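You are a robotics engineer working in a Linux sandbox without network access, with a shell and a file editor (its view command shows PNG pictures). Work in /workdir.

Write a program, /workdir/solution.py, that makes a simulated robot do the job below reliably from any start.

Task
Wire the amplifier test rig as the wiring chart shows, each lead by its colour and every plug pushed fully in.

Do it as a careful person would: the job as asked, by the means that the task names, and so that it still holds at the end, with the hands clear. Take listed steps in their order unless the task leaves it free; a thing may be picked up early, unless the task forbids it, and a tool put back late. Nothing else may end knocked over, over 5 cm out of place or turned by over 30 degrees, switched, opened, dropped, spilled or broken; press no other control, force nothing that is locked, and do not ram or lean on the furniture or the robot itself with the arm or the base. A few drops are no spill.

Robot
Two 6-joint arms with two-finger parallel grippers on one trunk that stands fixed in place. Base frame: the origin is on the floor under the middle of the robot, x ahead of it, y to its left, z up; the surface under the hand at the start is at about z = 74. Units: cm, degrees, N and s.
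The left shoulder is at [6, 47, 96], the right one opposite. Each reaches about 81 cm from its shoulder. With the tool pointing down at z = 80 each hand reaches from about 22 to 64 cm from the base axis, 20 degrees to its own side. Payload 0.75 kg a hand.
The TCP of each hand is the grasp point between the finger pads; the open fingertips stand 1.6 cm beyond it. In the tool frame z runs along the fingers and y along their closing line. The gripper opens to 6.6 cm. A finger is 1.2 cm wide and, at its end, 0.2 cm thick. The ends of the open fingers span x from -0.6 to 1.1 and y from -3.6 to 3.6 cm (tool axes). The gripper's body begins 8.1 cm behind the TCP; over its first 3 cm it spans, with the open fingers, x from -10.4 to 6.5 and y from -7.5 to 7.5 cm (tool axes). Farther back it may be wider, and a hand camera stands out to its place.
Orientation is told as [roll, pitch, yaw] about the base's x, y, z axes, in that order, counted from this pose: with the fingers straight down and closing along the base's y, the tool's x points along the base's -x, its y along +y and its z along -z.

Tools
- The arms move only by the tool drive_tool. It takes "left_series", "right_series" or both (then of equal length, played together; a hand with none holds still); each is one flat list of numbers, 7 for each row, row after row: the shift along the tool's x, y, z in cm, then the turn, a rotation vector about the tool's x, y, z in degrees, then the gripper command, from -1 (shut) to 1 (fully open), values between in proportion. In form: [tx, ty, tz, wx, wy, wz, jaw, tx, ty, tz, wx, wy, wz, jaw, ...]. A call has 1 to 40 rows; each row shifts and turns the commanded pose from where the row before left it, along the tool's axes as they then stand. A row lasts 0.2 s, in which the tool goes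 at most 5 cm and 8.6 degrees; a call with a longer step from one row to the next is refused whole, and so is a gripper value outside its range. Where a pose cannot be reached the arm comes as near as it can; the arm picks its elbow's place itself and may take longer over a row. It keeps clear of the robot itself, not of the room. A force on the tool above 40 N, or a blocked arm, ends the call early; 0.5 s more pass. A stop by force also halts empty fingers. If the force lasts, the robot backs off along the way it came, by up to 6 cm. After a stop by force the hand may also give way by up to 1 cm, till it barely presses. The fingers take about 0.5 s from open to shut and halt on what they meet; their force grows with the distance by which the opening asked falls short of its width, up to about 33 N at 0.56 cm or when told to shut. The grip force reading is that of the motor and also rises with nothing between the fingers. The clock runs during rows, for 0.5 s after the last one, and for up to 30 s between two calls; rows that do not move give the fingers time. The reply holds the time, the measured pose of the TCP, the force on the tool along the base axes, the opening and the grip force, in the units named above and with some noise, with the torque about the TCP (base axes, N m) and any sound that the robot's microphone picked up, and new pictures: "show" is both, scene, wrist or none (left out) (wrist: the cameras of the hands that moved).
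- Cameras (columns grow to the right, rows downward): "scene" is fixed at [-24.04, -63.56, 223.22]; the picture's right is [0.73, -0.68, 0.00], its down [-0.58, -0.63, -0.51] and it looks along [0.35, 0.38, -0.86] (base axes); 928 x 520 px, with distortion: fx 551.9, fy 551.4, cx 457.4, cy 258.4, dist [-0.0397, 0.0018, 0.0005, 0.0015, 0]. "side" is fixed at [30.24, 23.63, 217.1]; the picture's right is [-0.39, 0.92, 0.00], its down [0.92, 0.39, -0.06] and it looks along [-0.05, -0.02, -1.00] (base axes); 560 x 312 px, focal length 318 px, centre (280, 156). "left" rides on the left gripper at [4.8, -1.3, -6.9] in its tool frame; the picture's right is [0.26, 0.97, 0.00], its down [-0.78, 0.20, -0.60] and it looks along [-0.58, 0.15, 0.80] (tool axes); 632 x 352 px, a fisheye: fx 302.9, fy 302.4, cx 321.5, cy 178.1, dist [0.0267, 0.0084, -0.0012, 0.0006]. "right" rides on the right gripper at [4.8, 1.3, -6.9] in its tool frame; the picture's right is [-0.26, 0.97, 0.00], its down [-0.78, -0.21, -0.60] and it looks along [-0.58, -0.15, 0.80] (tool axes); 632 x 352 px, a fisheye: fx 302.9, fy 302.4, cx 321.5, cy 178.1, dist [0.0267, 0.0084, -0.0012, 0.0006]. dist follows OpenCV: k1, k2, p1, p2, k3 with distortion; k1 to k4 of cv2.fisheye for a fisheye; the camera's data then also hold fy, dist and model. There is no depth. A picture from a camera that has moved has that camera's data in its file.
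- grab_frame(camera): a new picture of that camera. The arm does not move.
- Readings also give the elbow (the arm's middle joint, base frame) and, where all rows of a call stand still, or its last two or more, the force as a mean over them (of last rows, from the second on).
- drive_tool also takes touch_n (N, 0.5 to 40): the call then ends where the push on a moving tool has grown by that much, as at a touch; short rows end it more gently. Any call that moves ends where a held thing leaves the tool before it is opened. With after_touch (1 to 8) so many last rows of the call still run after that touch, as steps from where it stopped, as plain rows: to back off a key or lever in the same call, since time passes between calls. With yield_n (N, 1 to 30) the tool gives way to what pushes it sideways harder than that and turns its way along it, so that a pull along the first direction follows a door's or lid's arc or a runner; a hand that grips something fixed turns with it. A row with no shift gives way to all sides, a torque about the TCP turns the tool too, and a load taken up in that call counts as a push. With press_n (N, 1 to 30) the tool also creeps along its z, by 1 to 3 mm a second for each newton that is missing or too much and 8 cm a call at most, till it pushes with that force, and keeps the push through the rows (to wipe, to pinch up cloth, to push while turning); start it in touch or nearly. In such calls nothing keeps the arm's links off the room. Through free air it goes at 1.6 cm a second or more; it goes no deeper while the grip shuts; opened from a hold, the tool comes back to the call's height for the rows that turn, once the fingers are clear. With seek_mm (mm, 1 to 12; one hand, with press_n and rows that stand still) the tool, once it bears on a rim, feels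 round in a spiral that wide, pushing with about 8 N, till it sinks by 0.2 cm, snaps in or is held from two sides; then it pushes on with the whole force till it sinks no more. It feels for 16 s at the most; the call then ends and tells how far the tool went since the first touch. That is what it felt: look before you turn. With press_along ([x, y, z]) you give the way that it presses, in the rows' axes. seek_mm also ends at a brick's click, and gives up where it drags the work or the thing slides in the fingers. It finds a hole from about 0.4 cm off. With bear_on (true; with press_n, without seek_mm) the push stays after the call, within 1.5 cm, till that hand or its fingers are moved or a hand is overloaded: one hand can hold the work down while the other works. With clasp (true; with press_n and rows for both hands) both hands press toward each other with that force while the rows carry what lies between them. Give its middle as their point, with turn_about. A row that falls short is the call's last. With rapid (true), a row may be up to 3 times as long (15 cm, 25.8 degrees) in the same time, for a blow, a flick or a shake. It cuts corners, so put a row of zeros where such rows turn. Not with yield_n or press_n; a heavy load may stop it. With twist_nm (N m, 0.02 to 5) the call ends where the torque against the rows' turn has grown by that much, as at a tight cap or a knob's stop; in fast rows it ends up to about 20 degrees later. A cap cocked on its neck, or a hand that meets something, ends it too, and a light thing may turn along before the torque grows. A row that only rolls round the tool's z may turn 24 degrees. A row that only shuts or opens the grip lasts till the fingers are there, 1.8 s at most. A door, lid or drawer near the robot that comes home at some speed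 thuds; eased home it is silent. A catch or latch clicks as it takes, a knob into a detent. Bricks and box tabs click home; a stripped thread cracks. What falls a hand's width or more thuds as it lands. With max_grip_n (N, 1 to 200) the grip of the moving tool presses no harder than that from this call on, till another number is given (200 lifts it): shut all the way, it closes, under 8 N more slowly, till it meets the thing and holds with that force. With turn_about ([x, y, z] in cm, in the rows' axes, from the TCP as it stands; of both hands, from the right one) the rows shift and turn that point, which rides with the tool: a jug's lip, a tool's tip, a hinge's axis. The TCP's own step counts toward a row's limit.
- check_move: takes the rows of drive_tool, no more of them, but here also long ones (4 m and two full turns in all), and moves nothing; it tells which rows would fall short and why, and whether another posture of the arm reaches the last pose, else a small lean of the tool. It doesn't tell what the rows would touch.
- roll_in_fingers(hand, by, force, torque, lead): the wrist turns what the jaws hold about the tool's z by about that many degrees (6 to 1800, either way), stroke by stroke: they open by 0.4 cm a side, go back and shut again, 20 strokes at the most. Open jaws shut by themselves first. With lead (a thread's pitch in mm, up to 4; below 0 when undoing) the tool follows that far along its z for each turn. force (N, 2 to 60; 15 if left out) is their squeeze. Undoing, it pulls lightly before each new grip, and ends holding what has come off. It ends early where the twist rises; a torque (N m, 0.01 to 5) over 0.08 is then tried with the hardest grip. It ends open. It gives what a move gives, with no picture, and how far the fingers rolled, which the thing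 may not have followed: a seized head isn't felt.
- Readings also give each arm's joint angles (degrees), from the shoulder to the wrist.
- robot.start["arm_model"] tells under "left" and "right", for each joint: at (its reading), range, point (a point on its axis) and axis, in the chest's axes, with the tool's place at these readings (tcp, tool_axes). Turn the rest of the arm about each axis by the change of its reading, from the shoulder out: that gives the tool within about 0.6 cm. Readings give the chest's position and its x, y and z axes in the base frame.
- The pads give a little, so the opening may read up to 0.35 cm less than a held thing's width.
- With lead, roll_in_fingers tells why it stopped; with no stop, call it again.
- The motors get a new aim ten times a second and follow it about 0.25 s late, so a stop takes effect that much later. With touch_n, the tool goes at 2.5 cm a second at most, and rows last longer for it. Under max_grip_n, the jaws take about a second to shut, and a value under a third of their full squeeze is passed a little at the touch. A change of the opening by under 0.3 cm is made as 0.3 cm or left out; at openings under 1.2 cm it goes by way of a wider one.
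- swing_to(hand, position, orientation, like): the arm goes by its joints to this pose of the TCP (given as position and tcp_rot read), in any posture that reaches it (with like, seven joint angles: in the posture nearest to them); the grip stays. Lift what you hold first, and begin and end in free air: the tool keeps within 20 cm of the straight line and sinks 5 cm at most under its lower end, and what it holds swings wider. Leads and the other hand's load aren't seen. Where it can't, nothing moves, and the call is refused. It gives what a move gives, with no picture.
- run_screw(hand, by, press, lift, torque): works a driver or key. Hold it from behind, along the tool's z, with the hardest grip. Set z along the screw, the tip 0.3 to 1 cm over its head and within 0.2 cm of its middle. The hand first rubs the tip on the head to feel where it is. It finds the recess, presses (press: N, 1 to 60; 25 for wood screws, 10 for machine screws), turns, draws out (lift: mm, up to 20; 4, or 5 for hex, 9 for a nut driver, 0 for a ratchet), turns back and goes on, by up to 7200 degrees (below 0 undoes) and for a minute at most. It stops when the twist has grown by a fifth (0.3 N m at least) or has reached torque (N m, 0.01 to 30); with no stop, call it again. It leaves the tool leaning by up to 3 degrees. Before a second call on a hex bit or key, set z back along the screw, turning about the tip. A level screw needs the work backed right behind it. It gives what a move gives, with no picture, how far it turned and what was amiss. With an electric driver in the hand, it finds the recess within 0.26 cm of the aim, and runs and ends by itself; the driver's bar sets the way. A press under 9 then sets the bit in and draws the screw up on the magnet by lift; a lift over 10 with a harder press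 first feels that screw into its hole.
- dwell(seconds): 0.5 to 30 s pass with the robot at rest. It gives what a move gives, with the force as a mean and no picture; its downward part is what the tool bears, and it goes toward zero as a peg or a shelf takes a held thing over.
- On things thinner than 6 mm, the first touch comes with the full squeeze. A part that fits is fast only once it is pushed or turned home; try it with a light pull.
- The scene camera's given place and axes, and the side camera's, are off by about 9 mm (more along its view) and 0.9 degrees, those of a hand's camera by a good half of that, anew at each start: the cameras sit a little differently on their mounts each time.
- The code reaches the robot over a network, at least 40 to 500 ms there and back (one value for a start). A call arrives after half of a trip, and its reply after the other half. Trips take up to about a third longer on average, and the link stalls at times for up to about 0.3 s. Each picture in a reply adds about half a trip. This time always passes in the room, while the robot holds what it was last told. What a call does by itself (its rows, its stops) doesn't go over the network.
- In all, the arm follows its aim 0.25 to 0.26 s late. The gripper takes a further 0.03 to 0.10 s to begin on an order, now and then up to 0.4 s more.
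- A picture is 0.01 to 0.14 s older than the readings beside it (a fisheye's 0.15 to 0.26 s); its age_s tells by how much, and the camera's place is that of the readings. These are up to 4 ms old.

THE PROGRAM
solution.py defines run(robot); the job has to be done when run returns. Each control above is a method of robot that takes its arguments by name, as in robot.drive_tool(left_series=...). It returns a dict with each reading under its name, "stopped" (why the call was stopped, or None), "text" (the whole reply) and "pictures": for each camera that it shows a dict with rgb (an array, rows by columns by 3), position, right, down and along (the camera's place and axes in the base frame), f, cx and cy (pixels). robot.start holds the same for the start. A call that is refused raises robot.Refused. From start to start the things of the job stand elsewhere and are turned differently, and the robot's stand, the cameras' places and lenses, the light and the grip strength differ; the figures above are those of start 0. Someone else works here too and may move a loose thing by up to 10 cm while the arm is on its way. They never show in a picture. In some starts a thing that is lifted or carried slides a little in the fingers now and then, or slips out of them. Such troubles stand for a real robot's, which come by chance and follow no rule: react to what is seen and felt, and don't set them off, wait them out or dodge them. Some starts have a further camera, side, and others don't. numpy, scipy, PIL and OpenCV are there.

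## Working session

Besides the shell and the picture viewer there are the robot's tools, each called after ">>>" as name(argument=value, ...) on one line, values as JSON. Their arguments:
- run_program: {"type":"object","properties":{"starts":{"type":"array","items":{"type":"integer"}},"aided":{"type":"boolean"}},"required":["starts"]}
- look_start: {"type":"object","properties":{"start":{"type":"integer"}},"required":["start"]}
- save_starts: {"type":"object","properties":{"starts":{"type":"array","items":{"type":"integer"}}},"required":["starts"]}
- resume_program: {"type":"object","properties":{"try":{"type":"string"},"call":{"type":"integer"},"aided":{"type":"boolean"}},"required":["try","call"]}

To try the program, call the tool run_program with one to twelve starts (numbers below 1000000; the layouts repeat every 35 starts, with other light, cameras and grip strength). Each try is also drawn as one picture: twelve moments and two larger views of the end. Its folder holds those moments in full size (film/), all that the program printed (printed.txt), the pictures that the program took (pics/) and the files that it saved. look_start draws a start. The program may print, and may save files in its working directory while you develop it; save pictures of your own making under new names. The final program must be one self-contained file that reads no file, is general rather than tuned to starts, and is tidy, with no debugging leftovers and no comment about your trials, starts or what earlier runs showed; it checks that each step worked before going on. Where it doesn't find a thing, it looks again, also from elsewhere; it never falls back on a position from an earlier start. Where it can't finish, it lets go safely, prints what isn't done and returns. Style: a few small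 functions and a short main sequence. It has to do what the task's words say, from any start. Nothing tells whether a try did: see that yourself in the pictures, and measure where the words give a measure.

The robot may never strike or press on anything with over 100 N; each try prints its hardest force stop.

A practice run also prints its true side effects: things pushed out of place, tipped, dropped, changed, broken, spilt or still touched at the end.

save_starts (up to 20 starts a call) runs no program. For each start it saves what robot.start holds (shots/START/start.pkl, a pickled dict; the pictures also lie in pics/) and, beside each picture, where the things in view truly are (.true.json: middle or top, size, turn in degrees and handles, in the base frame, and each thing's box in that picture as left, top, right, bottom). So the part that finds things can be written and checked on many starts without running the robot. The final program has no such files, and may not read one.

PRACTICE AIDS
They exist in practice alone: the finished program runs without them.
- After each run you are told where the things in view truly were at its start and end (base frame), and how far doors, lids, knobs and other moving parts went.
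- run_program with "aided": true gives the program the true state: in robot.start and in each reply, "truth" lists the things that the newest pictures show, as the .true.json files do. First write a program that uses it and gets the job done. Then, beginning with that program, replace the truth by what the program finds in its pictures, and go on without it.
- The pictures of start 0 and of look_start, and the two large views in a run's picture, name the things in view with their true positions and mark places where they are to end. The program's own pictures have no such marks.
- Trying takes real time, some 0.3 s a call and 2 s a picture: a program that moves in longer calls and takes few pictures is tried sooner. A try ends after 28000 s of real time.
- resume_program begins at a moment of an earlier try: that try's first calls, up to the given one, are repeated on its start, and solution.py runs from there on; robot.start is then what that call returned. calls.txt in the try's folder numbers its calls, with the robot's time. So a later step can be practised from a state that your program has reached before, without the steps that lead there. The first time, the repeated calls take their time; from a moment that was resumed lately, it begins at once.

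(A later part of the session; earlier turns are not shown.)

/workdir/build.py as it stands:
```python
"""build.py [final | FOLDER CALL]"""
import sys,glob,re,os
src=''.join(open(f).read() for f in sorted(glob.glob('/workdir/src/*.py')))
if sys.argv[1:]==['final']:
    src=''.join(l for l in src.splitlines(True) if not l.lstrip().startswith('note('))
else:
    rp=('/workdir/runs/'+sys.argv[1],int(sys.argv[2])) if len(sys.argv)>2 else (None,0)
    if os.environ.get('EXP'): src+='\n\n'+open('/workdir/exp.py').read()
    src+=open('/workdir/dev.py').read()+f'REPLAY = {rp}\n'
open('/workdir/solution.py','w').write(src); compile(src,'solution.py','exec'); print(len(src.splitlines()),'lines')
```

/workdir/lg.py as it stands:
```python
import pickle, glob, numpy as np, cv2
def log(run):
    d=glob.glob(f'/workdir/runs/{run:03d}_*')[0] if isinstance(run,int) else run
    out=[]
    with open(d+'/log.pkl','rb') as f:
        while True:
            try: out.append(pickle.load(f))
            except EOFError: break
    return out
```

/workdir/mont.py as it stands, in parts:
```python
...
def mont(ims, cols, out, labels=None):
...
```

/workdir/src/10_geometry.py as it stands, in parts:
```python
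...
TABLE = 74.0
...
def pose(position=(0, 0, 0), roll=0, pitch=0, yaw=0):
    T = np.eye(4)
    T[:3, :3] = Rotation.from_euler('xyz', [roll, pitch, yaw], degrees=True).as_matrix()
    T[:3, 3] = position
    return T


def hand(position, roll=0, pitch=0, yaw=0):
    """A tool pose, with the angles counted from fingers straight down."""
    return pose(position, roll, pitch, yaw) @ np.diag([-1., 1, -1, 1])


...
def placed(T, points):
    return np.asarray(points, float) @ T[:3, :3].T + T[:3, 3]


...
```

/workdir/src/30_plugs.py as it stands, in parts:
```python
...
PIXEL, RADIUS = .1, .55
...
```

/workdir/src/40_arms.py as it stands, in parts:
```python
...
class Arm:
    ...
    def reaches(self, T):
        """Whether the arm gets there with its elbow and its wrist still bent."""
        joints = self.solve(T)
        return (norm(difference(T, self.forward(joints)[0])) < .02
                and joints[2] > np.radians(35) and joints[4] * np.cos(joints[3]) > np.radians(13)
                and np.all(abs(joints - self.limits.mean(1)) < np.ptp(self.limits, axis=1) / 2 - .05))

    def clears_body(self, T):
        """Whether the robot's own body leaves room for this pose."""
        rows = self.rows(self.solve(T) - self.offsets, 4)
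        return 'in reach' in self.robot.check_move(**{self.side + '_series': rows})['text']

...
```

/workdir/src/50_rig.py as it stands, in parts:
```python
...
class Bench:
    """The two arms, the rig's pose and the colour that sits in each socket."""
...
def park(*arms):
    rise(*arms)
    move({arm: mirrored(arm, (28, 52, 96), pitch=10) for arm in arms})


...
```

```bash
cd /workdir; for n in 0 13 20; do grep -h "=====\|snap\|depth\|STOPPED\|take\|lifted\|before" runs/024_start$n/notes.txt | cut -c1-160 | head -24; echo; done; grep -l seat runs/*/solution.py
```

```text
20 t57 ===== yellow COM (-15, np.int64(0)) [25.45 75.42 74.55] -66.10 TRUE d[-0.32 -0.03  0.05] yaw0 tilt90
26 t68 STOPPED stopped in row 4 (right hand): the force on the tool passed its limit at 40 N (the readings are from after the stop); the commanded pose is now t
33 t80 take 1.02 tip z 73.83 held-plug [ 0.18  0.08 -0.17  0.    0.   -0.61] TRUE d[-0.03 -0.01  0.22] yaw1 tilt90
34 t81 lifted 1.02 TRUE d[ 0.02 -0.06  0.2 ] yaw1 tilt90
42 t97 before [-4.94  0.14 -0.02]
53 t111 depth COM [-3.41 -0.11  0.11] rig moved [ 1.59 -0.04 -0.09] -1.73 TRUE d[0.45 0.12 0.05] yaw0 tilt90
79 t161 ===== green OUT (-15, np.int64(0)) [ 35.32 -62.55  74.55] 97.17 TRUE d[-0.17 -0.59  0.05] yaw1 tilt90
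92 t184 take 1.02 tip z 73.95 held-plug [-0.08 -0.01 -0.05  0.    0.   -0.17] TRUE d[-0.34 -0.49  0.1 ] yaw1 tilt90
93 t186 lifted 1.02 TRUE d[-0.31 -0.43  0.1 ] yaw1 tilt91
101 t201 before [-4.93  0.03 -0.02]
111 t213 TEXT heard: snap | stops so far: 1, the hardest at 40 N
116 t220 depth OUT [-2.79  0.1  -0.06] rig moved [0.75 0.15 0.01] 1.19 TRUE d[0.36 0.37 0.18] yaw1 tilt91
136 t258 ===== green IN (-15, np.int64(0)) [ 29.64 -18.48  74.55] 7.18 TRUE d[0.36 0.22 0.05] yaw-0 tilt90
149 t278 take 1.02 tip z 73.92 held-plug [-0.01  0.08 -0.08  0.    0.   -0.07] TRUE d[0.5  0.3  0.13] yaw0 tilt90
150 t280 lifted 1.02 TRUE d[0.52 0.34 0.07] yaw-0 tilt90
158 t292 before [-4.82  0.02  0.04]
165 t302 TEXT heard: snap | stops so far: 1, the hardest at 40 N
168 t306 STOPPED stopped in row 3 (right hand): the force on the tool passed its limit at 40 N (the readings are from after the stop); the commanded pose is now
169 t307 depth IN [-2.87  0.04 -0.09] rig moved [ 0.01 -0.03  0.06] 0.10 TRUE d[0.31 0.21 0.29] yaw-0 tilt90

20 t58 ===== yellow COM (-15, np.int64(0)) [27.78 58.54 74.55] -67.60 TRUE d[-0.11  0.21  0.05] yaw-0 tilt90
33 t82 take 1.04 tip z 74.08 held-plug [-0.12 -0.05  0.08  0.    0.    0.27] TRUE d[-0.2   0.4  -0.03] yaw-0 tilt90
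34 t83 lifted 1.04 TRUE d[-0.26  0.39 -0.09] yaw-1 tilt90
42 t98 before [-4.94 -0.06  0.08]
51 t110 TEXT heard: snap
57 t118 depth COM [-2.65 -0.02 -0.04] rig moved [ 0.73 -0.07  0.  ] -1.36 TRUE d[0.37 0.09 0.14] yaw-1 tilt91
63 t130 ===== yellow DC + (-15, np.int64(0)) [31.67 37.19 74.55] -122.63 TRUE d[-1.64 -0.    0.05] yaw1 tilt90
77 t162 take 1.04 tip z 74.07 held-plug [-0.02  0.01  0.07  0.    0.    0.12] TRUE d[ 0.36 -0.29 -0.02] yaw180 tilt90
78 t163 lifted 1.04 TRUE d[ 0.34 -0.38  0.01] yaw179 tilt90
86 t178 before [-4.86 -0.08 -0.03]
100 t197 TEXT heard: snap
101 t199 depth DC + [-2.8  -0.07 -0.02] rig moved [ 0.09  0.07 -0.01] -0.35 TRUE d[0.53 0.1  0.19] yaw179 tilt90
109 t214 ===== green OUT (-15, np.int64(0)) [ 28.31 -65.63  74.55] 107.73 TRUE d[ 0.02 -0.14  0.05] yaw0 tilt90
115 t226 STOPPED stopped in row 2 (left hand): the force on the tool passed its limit at 40 N (the readings are from after the stop); the commanded pose is now 
122 t240 take 1.04 tip z 74.03 held-plug [-0.23 -0.08  0.03  0.    0.    0.02] TRUE d[-0.02  0.01  0.02] yaw-0 tilt90
123 t242 lifted 1.04 TRUE d[-0.03 -0.02 -0.04] yaw-0 tilt90
131 t258 before [-4.84  0.01 -0.05]
143 t273 TEXT heard: snap | stops so far: 1, the hardest at 40 N
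145 t276 depth OUT [-2.71  0.11  0.07] rig moved [ 0.95 -0.04  0.03] 0.98 TRUE d[ 0.02  0.23 -0.17] yaw0 tilt90
151 t288 ===== green IN (-5, np.int64(0)) [ 22.88 -39.15  74.55] -49.55 TRUE d[-0.07  0.04  0.05] yaw-2 tilt90
164 t308 take 0.00 tip z 79.22 held-plug [-0.02 -0.02  0.1   0.    0.    4.19] TRUE d[ 0.15  0.38 -0.05] yaw-3 tilt90
166 t314 lifted 2.39 TRUE d[ -2.37  -2.58 -12.76] yaw-10 tilt90
170 t323 ===== green IN (-5, np.int64(0)) [ 22.82 -39.18  74.55] -50.46 TRUE d[-0.07  0.27  0.05] yaw-3 tilt90
183 t345 take 0.00 tip z 79.90 held-plug [-0.39 -0.32  0.1   0.    0.    2.62] TRUE d[-0.19  0.86 -0.05] yaw-3 tilt90

20 t57 ===== yellow COM (-15, np.int64(0)) [24.32 55.26 74.55] -82.12 TRUE d[0.05 0.13 0.05] yaw-1 tilt90
33 t80 take 0.00 tip z 75.37 held-plug [ 0.1   0.01  0.1   0.    0.   -0.22] TRUE d[ 0.01  0.1  -0.05] yaw-0 tilt90
35 t83 lifted 2.41 TRUE d[-0.52 -0.19 -5.08] yaw0 tilt90
35 t83 ===== yellow COM (-15, np.int64(0)) [28.09 55.76 74.55] -81.82 TRUE d[0.04 0.06 0.05] yaw-1 tilt90
48 t104 take 1.04 tip z 74.05 held-plug [-0.11 -0.01  0.05  0.    0.   -0.47] TRUE d[-0.03  0.13  0.  ] yaw0 tilt90
49 t105 lifted 1.04 TRUE d[-0.05  0.19 -0.04] yaw-1 tilt92
57 t121 before [-4.47 -0.31  2.33]
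65 t132 TEXT heard: snap
72 t142 depth COM [-2.77 -0.06  0.  ] rig moved [ 1.15 -0.17  0.04] -1.75 TRUE d[ 0.29  0.03 -0.01] yaw-1 tilt91
78 t154 ===== yellow DC + (-15, np.int64(0)) [25.43 36.38 74.55] 74.41 TRUE d[ 0.06 -0.09  0.05] yaw-178 tilt90
91 t176 take 0.00 tip z 75.40 held-plug [ 0.1  -0.03  0.1   0.    0.   -0.14] TRUE d[ 0.16 -0.13 -0.05] yaw180 tilt90
93 t180 lifted 2.41 TRUE d[ 1.09  1.49 -7.29] yaw-180 tilt90
97 t189 ===== yellow DC + (-15, np.int64(0)) [25.48 37.77 74.55] -100.24 TRUE d[-2.17  0.45  0.05] yaw-4 tilt90
107 t210 ===== yellow DC + (-15, np.int64(0)) [25.35 36.34 74.55] 76.12 TRUE d[ 0.11 -0.21  0.05] yaw180 tilt90
120 t233 take 0.00 tip z 75.33 held-plug [-0.54  0.13  0.1   0.    0.   -0.24] TRUE d[ 0.2  -0.81 -0.05] yaw179 tilt90
122 t237 lifted 2.41 TRUE d[ 1.33  1.35 -8.69] yaw-179 tilt90
130 t254 ===== yellow DC + (-15, np.int64(0)) [25.18 36.25 74.55] 75.74 TRUE d[ 0.25 -0.34  0.05] yaw-180 tilt90
143 t279 take 0.00 tip z 75.31 held-plug [-0.9   0.22  0.1   0.    0.   -0.06] TRUE d[ 0.19 -1.13 -0.05] yaw180 tilt90
145 t283 lifted 2.41 TRUE d[  1.38   1.73 -10.04] yaw-179 tilt90
145 t283 ===== yellow DC + (-15, np.int64(0)) [25.69 38.4  74.55] -103.15 TRUE d[-1.53  0.37  0.05] yaw-1 tilt90
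155 t307 ===== yellow DC + (-15, np.int64(0)) [25.35 36.36 74.55] 75.44 TRUE d[ 0.09 -0.19  0.05] yaw-179 tilt90
168 t332 take 0.00 tip z 75.14 held-plug [-1.62  0.38  0.1   0.    0.    0.35] TRUE d[ 0.09 -1.7  -0.05] yaw-179 tilt90
170 t336 lifted 2.41 TRUE d[  1.35   1.68 -10.99] yaw-178 tilt90
174 t344 ===== green OUT (-15, np.int64(0)) [ 25.12 -63.92  74.55] 102.15 TRUE d[0.07 0.24 0.05] yaw-1 tilt90

runs/020_start0/solution.py
runs/021_start0/solution.py
runs/022_start0/solution.py
runs/023_start7/solution.py
runs/024_start0/solution.py
runs/024_start13/solution.py
runs/024_start20/solution.py
runs/024_start28/solution.py
runs/024_start33/solution.py
runs/024_start34/solution.py
runs/024_start7/solution.py
runs/024_start9/solution.py
```

```bash
cd /workdir; python - <<'E'
from lg import *; from mont import *
ims=[];lab=[]
for n in (0,13,20):
    L=log(f'runs/024_start{n}')
    for i,l in enumerate(L):
        for side,p in l[2].get('pictures',{}).items():
            if side in('left','right') and .8<l[2][side+'_gripper_width']<1.2 and len(ims)<12 and (i%2 or n==0):
                q=p['rgb'][::-1,::-1,::-1][60:290,170:450]
                ims.append(cv2.resize(np.clip((q/255.)**.7*255,0,255).astype(np.uint8),None,fx=1.3,fy=1.3,interpolation=cv2.INTER_CUBIC)); lab.append(f'{n}:{i}{side[0]}')
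    del L
mont(ims,4,'v/a.png',lab)
E
```

```text
(no output)
```

View /workdir/v/a.png

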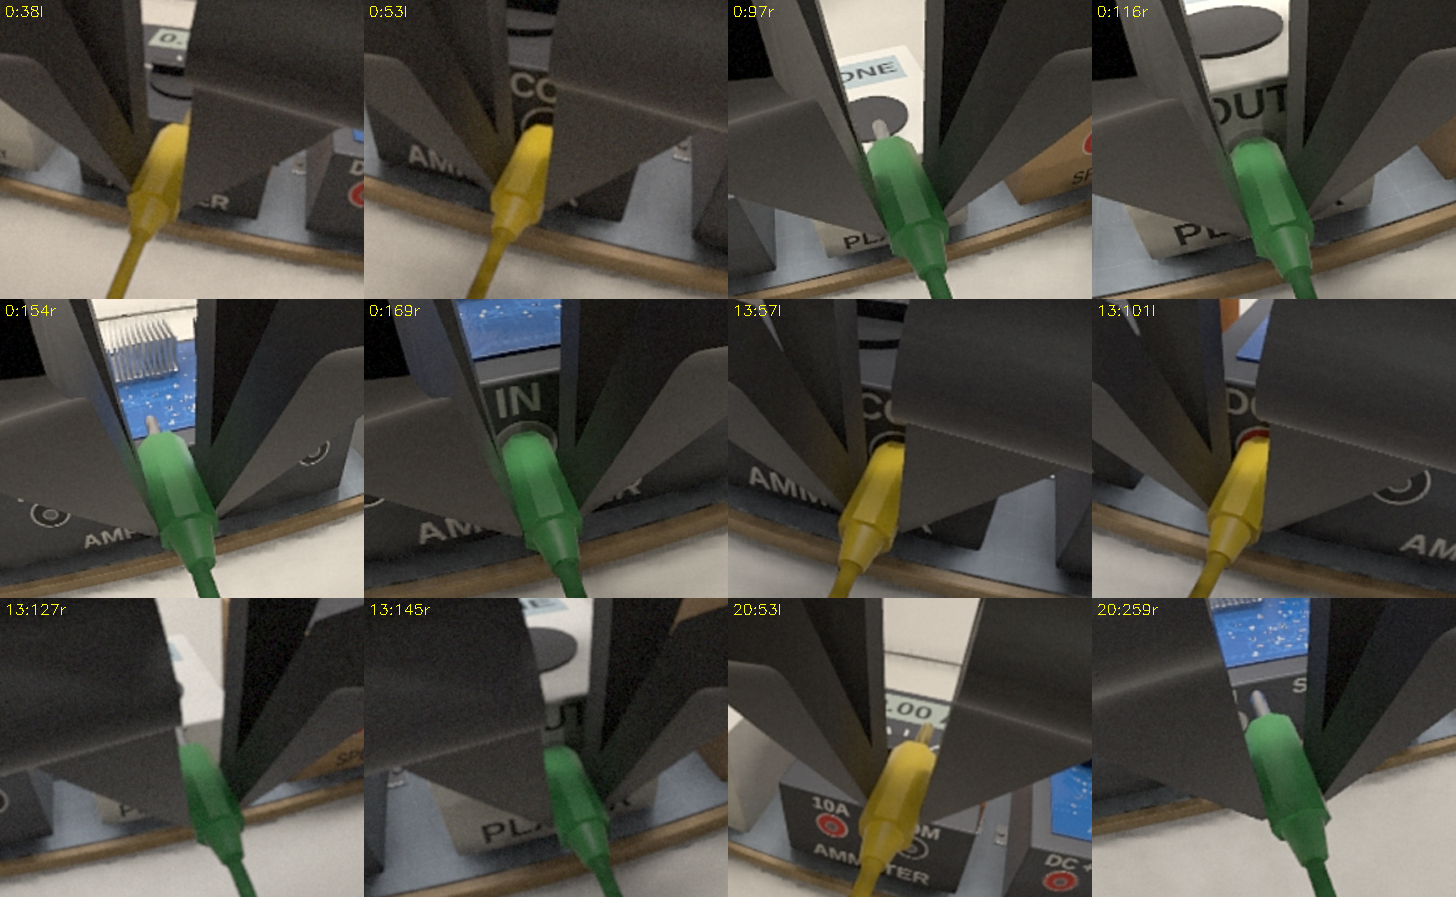

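```bash
cd /workdir; cat > exp.py <<'E'
def run(robot):
    bench = Bench(robot); L, R = bench.arms
    park(L, R)
    def gripping(pitch, roll):
        lean = pose(roll=roll) @ hand((0, 0, 0), pitch=pitch)
        tip = placed(lean, (.78, 0, 1.6))
        return pose((.8, 0, -RADIUS) - tip) @ lean
    L.jaws = 2.4
    first = True
    for yaw, pitch, rolls in ((-90, -15, (0, 15, 30, 45)), (-60, -15, (0, 15, 30)), (-120, -15, (0, 15, 30)), (0, -15, (0,)), (0, 0, (0,)), (90, -15, (0, -15, -30)), (170, -15, (0,))):
        for roll in rolls:
            row = []
            for y in (20, 38, 55, 62, 66, 70):
                lo, hi = 10, 34
                for _ in range(5):
                    x = (lo + hi) / 2
                    T = pose((x, y, TABLE + RADIUS), yaw=yaw) @ pose((-1.35, 0, 0)) @ gripping(pitch, -roll)
                    ok = L.reaches(T) and L.clears_body(T)
                    lo, hi = (lo, x) if ok else (x, hi)
                T = pose((lo, y, TABLE + RADIUS), yaw=yaw) @ pose((-1.35, 0, 0)) @ gripping(pitch, -roll)
                row.append(f"{hi:.1f}{'' if L.reaches(T) else 'k'}")
            print(yaw, pitch, roll, *row)
E
EXP=1 python build.py
```

```text
864 lines
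```

>>> run_program(starts=[0], aided=true)

```text
start 0: the program ran to its end; ended at 88 s after 408 calls; force stops 0; side effects: none; picture: runs/031_start0/film.png
truly, at the start (base frame, cm): patch lead middle [36.1, 70.9, 74.2]; banana plug middle [36.5, 59.5, 74.6], turned -168.0 degrees; banana plug middle [40.2, 60.3, 74.6], turned -168.0 degrees; patch lead middle [23.2, 85.1, 74.2]; banana plug middle [26.0, 74.1, 74.6], turned -156.0 degrees; banana plug middle [29.4, 75.7, 74.6], turned -156.0 degrees; patch lead middle [32.1, 69.8, 74.4]; banana plug middle [29.0, 58.7, 74.6], turned 178.0 degrees; banana plug middle [32.8, 58.6, 74.6], turned 178.0 degrees; patch lead middle [34.0, -70.1, 74.2]; jack plug middle [35.7, -60.9, 74.6], turned 8.0 degrees; jack plug middle [39.5, -60.4, 74.6], turned 8.0 degrees; patch lead middle [25.6, -58.8, 74.2]; banana plug middle [24.3, -47.5, 74.6], turned -3.0 degrees; banana plug middle [28.1, -47.7, 74.6], turned -3.0 degrees; patch lead middle [43.2, -60.8, 74.2]
truly, at the end (base frame, cm): patch lead middle [36.1, 70.9, 74.2]; banana plug middle [36.5, 59.5, 74.6], turned -168.0 degrees; banana plug middle [40.2, 60.3, 74.6], turned -168.0 degrees; patch lead middle [23.2, 85.1, 74.2]; banana plug middle [26.0, 74.1, 74.6], turned -156.0 degrees; banana plug middle [29.4, 75.7, 74.6], turned -156.0 degrees; patch lead middle [32.1, 69.8, 74.4]; banana plug middle [29.0, 58.7, 74.6], turned 178.0 degrees; banana plug middle [32.8, 58.6, 74.6], turned 178.0 degrees; patch lead middle [34.0, -70.1, 74.2]; jack plug middle [35.7, -60.9, 74.6], turned 8.0 degrees; jack plug middle [39.5, -60.4, 74.6], turned 8.0 degrees; patch lead middle [25.6, -58.8, 74.2]; banana plug middle [24.3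, -47.5, 74.6], turned -3.0 degrees; banana plug middle [28.1, -47.7, 74.6], turned -3.0 degrees; patch lead middle [43.2, -60.8, 74.2]
-90 -15 0 25.0 26.5k 25.0 23.5 21.2 15.2
-90 -15 15 22.0 22.0 22.0 21.2 19.0 15.2
-90 -15 30 20.5 20.5 20.5 19.8 17.5 14.5
-90 -15 45 20.5 20.5 19.8 19.0 16.8 10.8
-60 -15 0 30.2k 34.0k 25.8 25.8 21.2 16.8
-60 -15 15 25.0k 23.5 23.5 22.8 19.8 15.2
-60 -15 30 22.0k 22.0 22.0 20.5 17.5 14.5
-120 -15 0 23.5 23.5 23.5 22.8 24.2k 27.2k
-120 -15 15 22.0 22.0 22.0 21.2 18.2 19.0k
-120 -15 30 20.5 20.5 20.5 19.8 17.5 19.0k
0 -15 0 26.5 34.0k 34.0k 34.0k 31.8k 18.2
0 0 0 23.5 23.5 23.5 22.8 20.5 16.8
90 -15 0 25.8 25.0 26.5k 28.0k 28.0k 26.5k
90 -15 -15 22.0 22.0 22.0 22.0 16.0k 15.2k
90 -15 -30 20.5 20.5 20.5 20.5 13.8 13.0
170 -15 0 19.8 34.0k 22.0 21.2 21.2 16.8
calls 408 sim 1.7 real 121
```

```bash
cd /workdir; grep -n "^def .*seat\|^def press\|^def insert\|^def set_in\|^def plug" runs/024_start0/solution.py; awk '/^def (insert|seat|set_in|push_in)/,/^def let_go/' runs/024_start0/solution.py | cut -c1-170 | head -50; sed -n '/^97 /,/^116 /p' runs/024_start0/notes.txt | grep -v rigfit | cut -c1-130
```

```text
309:def plug_edges(colour, eye):
345:def plug_shapes(own, pin):
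791:def set_in(bench, arm, grip, socket, roll):
828:def plug_in(bench, arm, colours):
856:def plug_all(bench, arm):
880:def set_in(bench, arm, grip, socket, roll):
def set_in(bench, arm, grip, socket, roll):
    """Slide the held plug's pin into the socket until it stays; on the rim, try a little aside."""
    rig = sight_rig(bench, arm)
    for y, z in ((0, 0), (0, .45), (0, -.45), (.4, 0), (-.4, 0)):
        if rig is None:
            return False
        for gap in (3.5, 2.2, 1.2, .6):
            move({arm: at_socket(rig, socket, RIM - gap, y, z, roll) @ grip})
        note('before', truth(arm.tool @ inv(grip)), 'rel', placed(inv(rig), (arm.tool @ inv(grip))[:3, 3]) - (0, SOCKETS[socket], SOCKET_Z))
        move({arm: at_socket(rig, socket, HALF_IN, y, z, roll) @ grip}, push=(9, 0, 0), speed=.5, look=True)
        if not holds(arm):
            return False
        rig = sight_rig(bench, arm)
        depth = None if rig is None else (inv(rig) @ arm.tool @ inv(grip))[0, 3]
        note('depth', socket, depth, truth(arm.tool @ inv(grip)))
        if depth is not None and depth > HALF_IN - .35:
            return True
    return False


def let_go(arm):
def set_in(bench, arm, grip, socket, roll):
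    rig = sight_rig(bench, arm)
    if rig is None: note('NO SIGHT'); return False
    rel = lambda rig: placed(inv(rig), (arm.tool @ inv(grip))[:3, 3]) - (0, SOCKETS[socket], SOCKET_Z)
    for x, speed in ((-7.2, 2), (-6.1, .4), (-5.4, .4), (-4.9, .4)):
        move({arm: at_socket(rig, socket, x, 0, 0, roll) @ grip}, speed=speed)
    note('before', rel(rig))
    b0 = arm.other.tool[:3, 3]
    def step(tag, x, f, y=0, z=0, look=False):
        ok = move({arm: at_socket(rig, socket, x, y, z, roll) @ grip}, push=rig[:3, 0] * f, speed=.4, look=look)
        note('ramp', socket, tag, f, rel(rig), 'F', force(arm), 'brace', arm.other.tool[:3, 3] - b0, force(arm.other))
        return ok
    step('free', -4.0, 0)
    for f in np.arange(3, 34, 2.5):
        if not step('up', rel(rig)[0], f) or rel(rig)[0] > HOME + .9: break
        if f == 13 and rel(rig)[0] < -3.8:
            for y, z in ((.3, 0), (-.3, 0), (0, -.4), (0, .4), (0, 0)):
                step(f'remedy{y},{z}', rel(rig)[0], 10, y, z)
                if rel(rig)[0] > -3.7: break
    move({arm: arm.tool}, push=(0, 0, 0), look=True)
    now = sight_rig(bench, arm)
    if now is not None: note('depth', socket, rel(now), 'rig moved', placed(inv(rig), at_socket(now, socket, 0)[:3, 3]) - (0, SOCKETS[socket], SOCKET_Z), heading(now) - h
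    return holds(arm)
def run(robot):
    bench = Bench(robot); L, R = bench.arms
    survey(bench); draw_near(bench, 36); park(L, R)
    for arm, colour in ((L, 'yellow'), (R, 'green')):
        for k in range(2):
            try: plug_in(bench, arm, [colour])
97 t195 TEXT stops so far: 1, the hardest at 40 N
97 t195 move r [ 29.05  -9.68  84.44   0.09 -14.98  -2.99] err [ 0.38  0.15  0.59  0.49 -0.69  0.18] w 1.02 F [ -4.58 -10.66   2.4
98 t197 TEXT stops so far: 1, the hardest at 40 N
98 t197 move r [ 29.27  -9.95  79.35  -0.15 -15.18  -2.08] err [ 0.43 -0.02  0.39  0.46 -0.71  0.26] w 1.02 F [-0.1  2.   4.8] lag
99 t199 TEXT stops so far: 1, the hardest at 40 N
99 t199 move r [ 30.37  -9.99  79.35  -0.15 -15.18  -2.08] err [ 0.19  0.07  0.42  0.39 -0.19 -0.19] w 1.02 F [ -6.2 -11.    1.7] 
100 t200 TEXT stops so far: 1, the hardest at 40 N
100 t200 move r [ 31.07 -10.02  79.35  -0.15 -15.18  -2.08] err [-0.05 -0.04 -0.07 -0.09 -0.04 -0.21] w 1.02 F [-5.6 -7.5  3.4] la
101 t201 TEXT stops so far: 1, the hardest at 40 N
101 t201 move r [ 31.57 -10.04  79.36  -0.15 -15.18  -2.08] err [-0.03  0.05 -0.01 -0.11 -0.22  0.48] w 1.02 F [-5.6 -9.2  3.5] la
101 t201 before [-4.93  0.03 -0.02]
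102 t203 TEXT stops so far: 1, the hardest at 40 N
102 t203 move r [ 32.47 -10.07  79.36  -0.15 -15.18  -2.08] err [-0.07  0.07 -0.05 -0.08  0.3   0.27] w 1.02 F [ -8.1 -11.5   2.1]
102 t203 ramp OUT free 0 [-4.08  0.06 -0.04] F [ -8.1 -11.5   2.1] brace [-0.01  0.    0.01] [16.1 -5.7 -6.1]
103 t204 TEXT stops so far: 1, the hardest at 40 N
103 t204 move r [ 32.38 -10.07  79.36  -0.15 -15.18  -2.08] err [ 0.1   0.04 -0.02  0.11  0.29  0.02] w 1.02 F [-3.6 -1.   2. ] la
103 t204 ramp OUT up 3.00 [-3.99  0.05 -0.02] F [-3.6 -1.   2. ] brace [-0.01  0.    0.01] [16.1 -5.  -6.2]
104 t205 TEXT stops so far: 1, the hardest at 40 N
104 t205 move r [ 32.47 -10.07  79.36  -0.15 -15.18  -2.08] err [ 0.08  0.05 -0.02  0.11  0.3   0.32] w 1.02 F [-9.3 -5.9  0.2] la
104 t205 ramp OUT up 5.50 [-3.93  0.05 -0.02] F [-9.3 -5.9  0.2] brace [-0.02  0.    0.02] [16.3 -5.5 -6. ]
105 t206 TEXT stops so far: 1, the hardest at 40 N
105 t206 move r [ 32.54 -10.07  79.36  -0.15 -15.18  -2.08] err [ 0.09  0.04 -0.02  0.1   0.2   0.33] w 1.02 F [-12.9 -10.5   1.5]
105 t206 ramp OUT up 8.00 [-3.84  0.04 -0.02] F [-12.9 -10.5   1.5] brace [-0.02  0.    0.02] [16.8 -4.8 -7.4]
106 t207 TEXT stops so far: 1, the hardest at 40 N
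106 t207 move r [ 32.62 -10.08  79.36  -0.15 -15.18  -2.08] err [ 0.29  0.01 -0.04  0.    0.22  0.6 ] w 1.02 F [-13.5  -9.6  -1.2]
106 t207 ramp OUT up 10.50 [-3.56  0.01 -0.04] F [-13.5  -9.6  -1.2] brace [-0.02  0.    0.02] [15.6 -4.1 -5.3]
107 t209 TEXT stops so far: 1, the hardest at 40 N
107 t209 move r [ 32.91 -10.09  79.36  -0.15 -15.18  -2.08] err [ 0.15  0.05 -0.04  0.09  0.11  0.42] w 1.02 F [-16.7  -8.7   1. ]
107 t209 ramp OUT up 13.00 [-3.41  0.05 -0.03] F [-16.7  -8.7   1. ] brace [-0.02  0.    0.02] [16.2 -5.5 -7.1]
108 t210 TEXT stops so far: 1, the hardest at 40 N
108 t210 move r [ 33.06 -10.09  79.36  -0.15 -15.18  -2.08] err [ 0.05  0.05 -0.02  0.01  0.42  0.39] w 1.02 F [-21.4 -11.3  -0.1]
108 t210 ramp OUT up 15.50 [-3.36  0.05 -0.01] F [-21.4 -11.3  -0.1] brace [-0.02  0.01  0.02] [17.1 -5.5 -7.3]
109 t211 TEXT stops so far: 1, the hardest at 40 N
109 t211 move r [ 33.1  -10.09  79.36  -0.15 -15.18  -2.08] err [ 0.05  0.07 -0.02  0.11  0.4   0.02] w 1.02 F [-21.9  -9.6   0.7]
109 t211 ramp OUT up 18.00 [-3.32  0.07 -0.01] F [-21.9  -9.6   0.7] brace [-0.02  0.01  0.02] [16.3 -5.9 -7.4]
110 t212 TEXT stops so far: 1, the hardest at 40 N
110 t212 move r [ 33.14 -10.09  79.36  -0.15 -15.18  -2.08] err [ 0.06  0.07 -0.02  0.01  0.41 -0.01] w 1.02 F [-24.7 -11.8  -0.6]
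110 t212 ramp OUT up 20.50 [-3.27  0.07 -0.01] F [-24.7 -11.8  -0.6] brace [-0.01  0.01  0.02] [18.2 -6.  -7.1]
111 t213 TEXT heard: snap | stops so far: 1, the hardest at 40 N
111 t213 move r [ 33.19 -10.1   79.36  -0.15 -15.18  -2.08] err [ 0.4   0.04  0.    0.29  0.2  -0.03] w 1.02 F [-20.6  -2.8  -1.4]
111 t213 ramp OUT up 23.00 [-2.88  0.06  0.  ] F [-20.6  -2.8  -1.4] brace [-0.02  0.    0.02] [16.  -6.2 -7.2]
112 t215 TEXT stops so far: 1, the hardest at 40 N
112 t215 move r [ 33.58 -10.11  79.36  -0.15 -15.18  -2.08] err [0.17 0.1  0.02 0.3  0.41 0.17] w 1.02 F [-29.2 -11.1  -0.2] lag [
112 t215 ramp OUT up 25.50 [-2.72  0.11  0.03] F [-29.2 -11.1  -0.2] brace [0.1  0.07 0.03] [17.7 -7.2 -9. ]
113 t216 TEXT stops so far: 1, the hardest at 40 N
113 t216 move r [ 33.74 -10.12  79.36  -0.15 -15.18  -2.08] err [ 0.13  0.11 -0.    0.2   0.32  0.34] w 1.02 F [-29.8  -7.6   3.8]
113 t216 ramp OUT up 28.00 [-2.6   0.11  0.  ] F [-29.8  -7.6   3.8] brace [0.17 0.12 0.03] [19.4 -7.6 -8.9]
114 t217 TEXT stops so far: 1, the hardest at 40 N
114 t217 move r [ 33.86 -10.12  79.36  -0.15 -15.18  -2.08] err [ 0.25  0.1  -0.03  0.28  0.22  0.37] w 1.02 F [-31.4  -7.5   2.2]
114 t217 ramp OUT up 30.50 [-2.36  0.11 -0.03] F [-31.4  -7.5   2.2] brace [0.32 0.16 0.07] [19.7 -7.4 -9.7]
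115 t219 TEXT stops so far: 1, the hardest at 40 N
115 t219 move r [ 34.1  -10.13  79.36  -0.15 -15.18  -2.08] err [ 0.32  0.16 -0.02  0.28  0.12  0.47] w 1.02 F [-30.3  -6.   -2.4]
115 t219 ramp OUT up 33.00 [-2.05  0.17 -0.02] F [-30.3  -6.   -2.4] brace [0.49 0.31 0.07] [20.4 -6.6 -9.7]
116 t220 TEXT stops so far: 1, the hardest at 40 N
```

```bash
cd /workdir; python - <<'E'
from lg import *
import re
L=log('runs/031_start0'); seen=set()
for l in L:
    if l[0]=='check_move':
        k=re.sub(r'[-\d.]+','#',l[2]['text'])
        if k not in seen and len(seen)<7: seen.add(k); print({a:b for a,b in l[2].items() if a!='text' and a!='truth'} if len(seen)<3 else '', repr(l[2]['text'][:520]),'\n')
L=log('runs/024_start0')
print([l[2]['stopped'] for l in L if l[2].get('stopped')][:1])
E
```

```text
{'stopped': None, 'every row is in reach': '', 'pictures': {}} 'every row is in reach' 

{'stopped': None, 'left hand would fall short': "row 4 (row 4: the arm would meet the robot's body; short by 1.8 cm and 5.0 degrees; no clear posture reaches the last pose from here; it does with the tool turned by [0.0, 14.0, -4.0] degrees about the base axes)", 'pictures': {}} "left hand would fall short: row 4 (row 4: the arm would meet the robot's body; short by 1.8 cm and 5.0 degrees; no clear posture reaches the last pose from here; it does with the tool turned by [0.0, 14.0, -4.0] degrees about the base axes)" 

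 "left hand would fall short: row 4 (row 4: the arm would meet the robot's body; short by 5.6 cm and 23.0 degrees; another posture of the arm reaches the last pose)" 

 "left hand would fall short: row 3, 4 (row 3: the arm would meet the robot's body; short by 4.8 cm and 17.0 degrees; another posture of the arm reaches the last pose)" 

 "left hand would fall short: row 3, 4 (row 3: the arm would meet the robot's body; short by 6.1 cm and 15.0 degrees; no clear posture reaches the last pose from here)" 

 "left hand would fall short: row 4 (row 4: the arm would meet the robot's body; short by 8.8 cm and 22.0 degrees; no clear posture reaches the last pose from here)" 

 "left hand would fall short: row 3, 4 (row 3: the arm would meet the robot's body; short by 0.3 cm and 1.0 degrees; no clear posture reaches the last pose from here; it does with the tool turned by [8.0, 28.0, -5.0] degrees about the base axes)" 

['stopped in row 4 (right hand): the force on the tool passed its limit at 40 N (the readings are from after the stop); the commanded pose is now the measured one']
```

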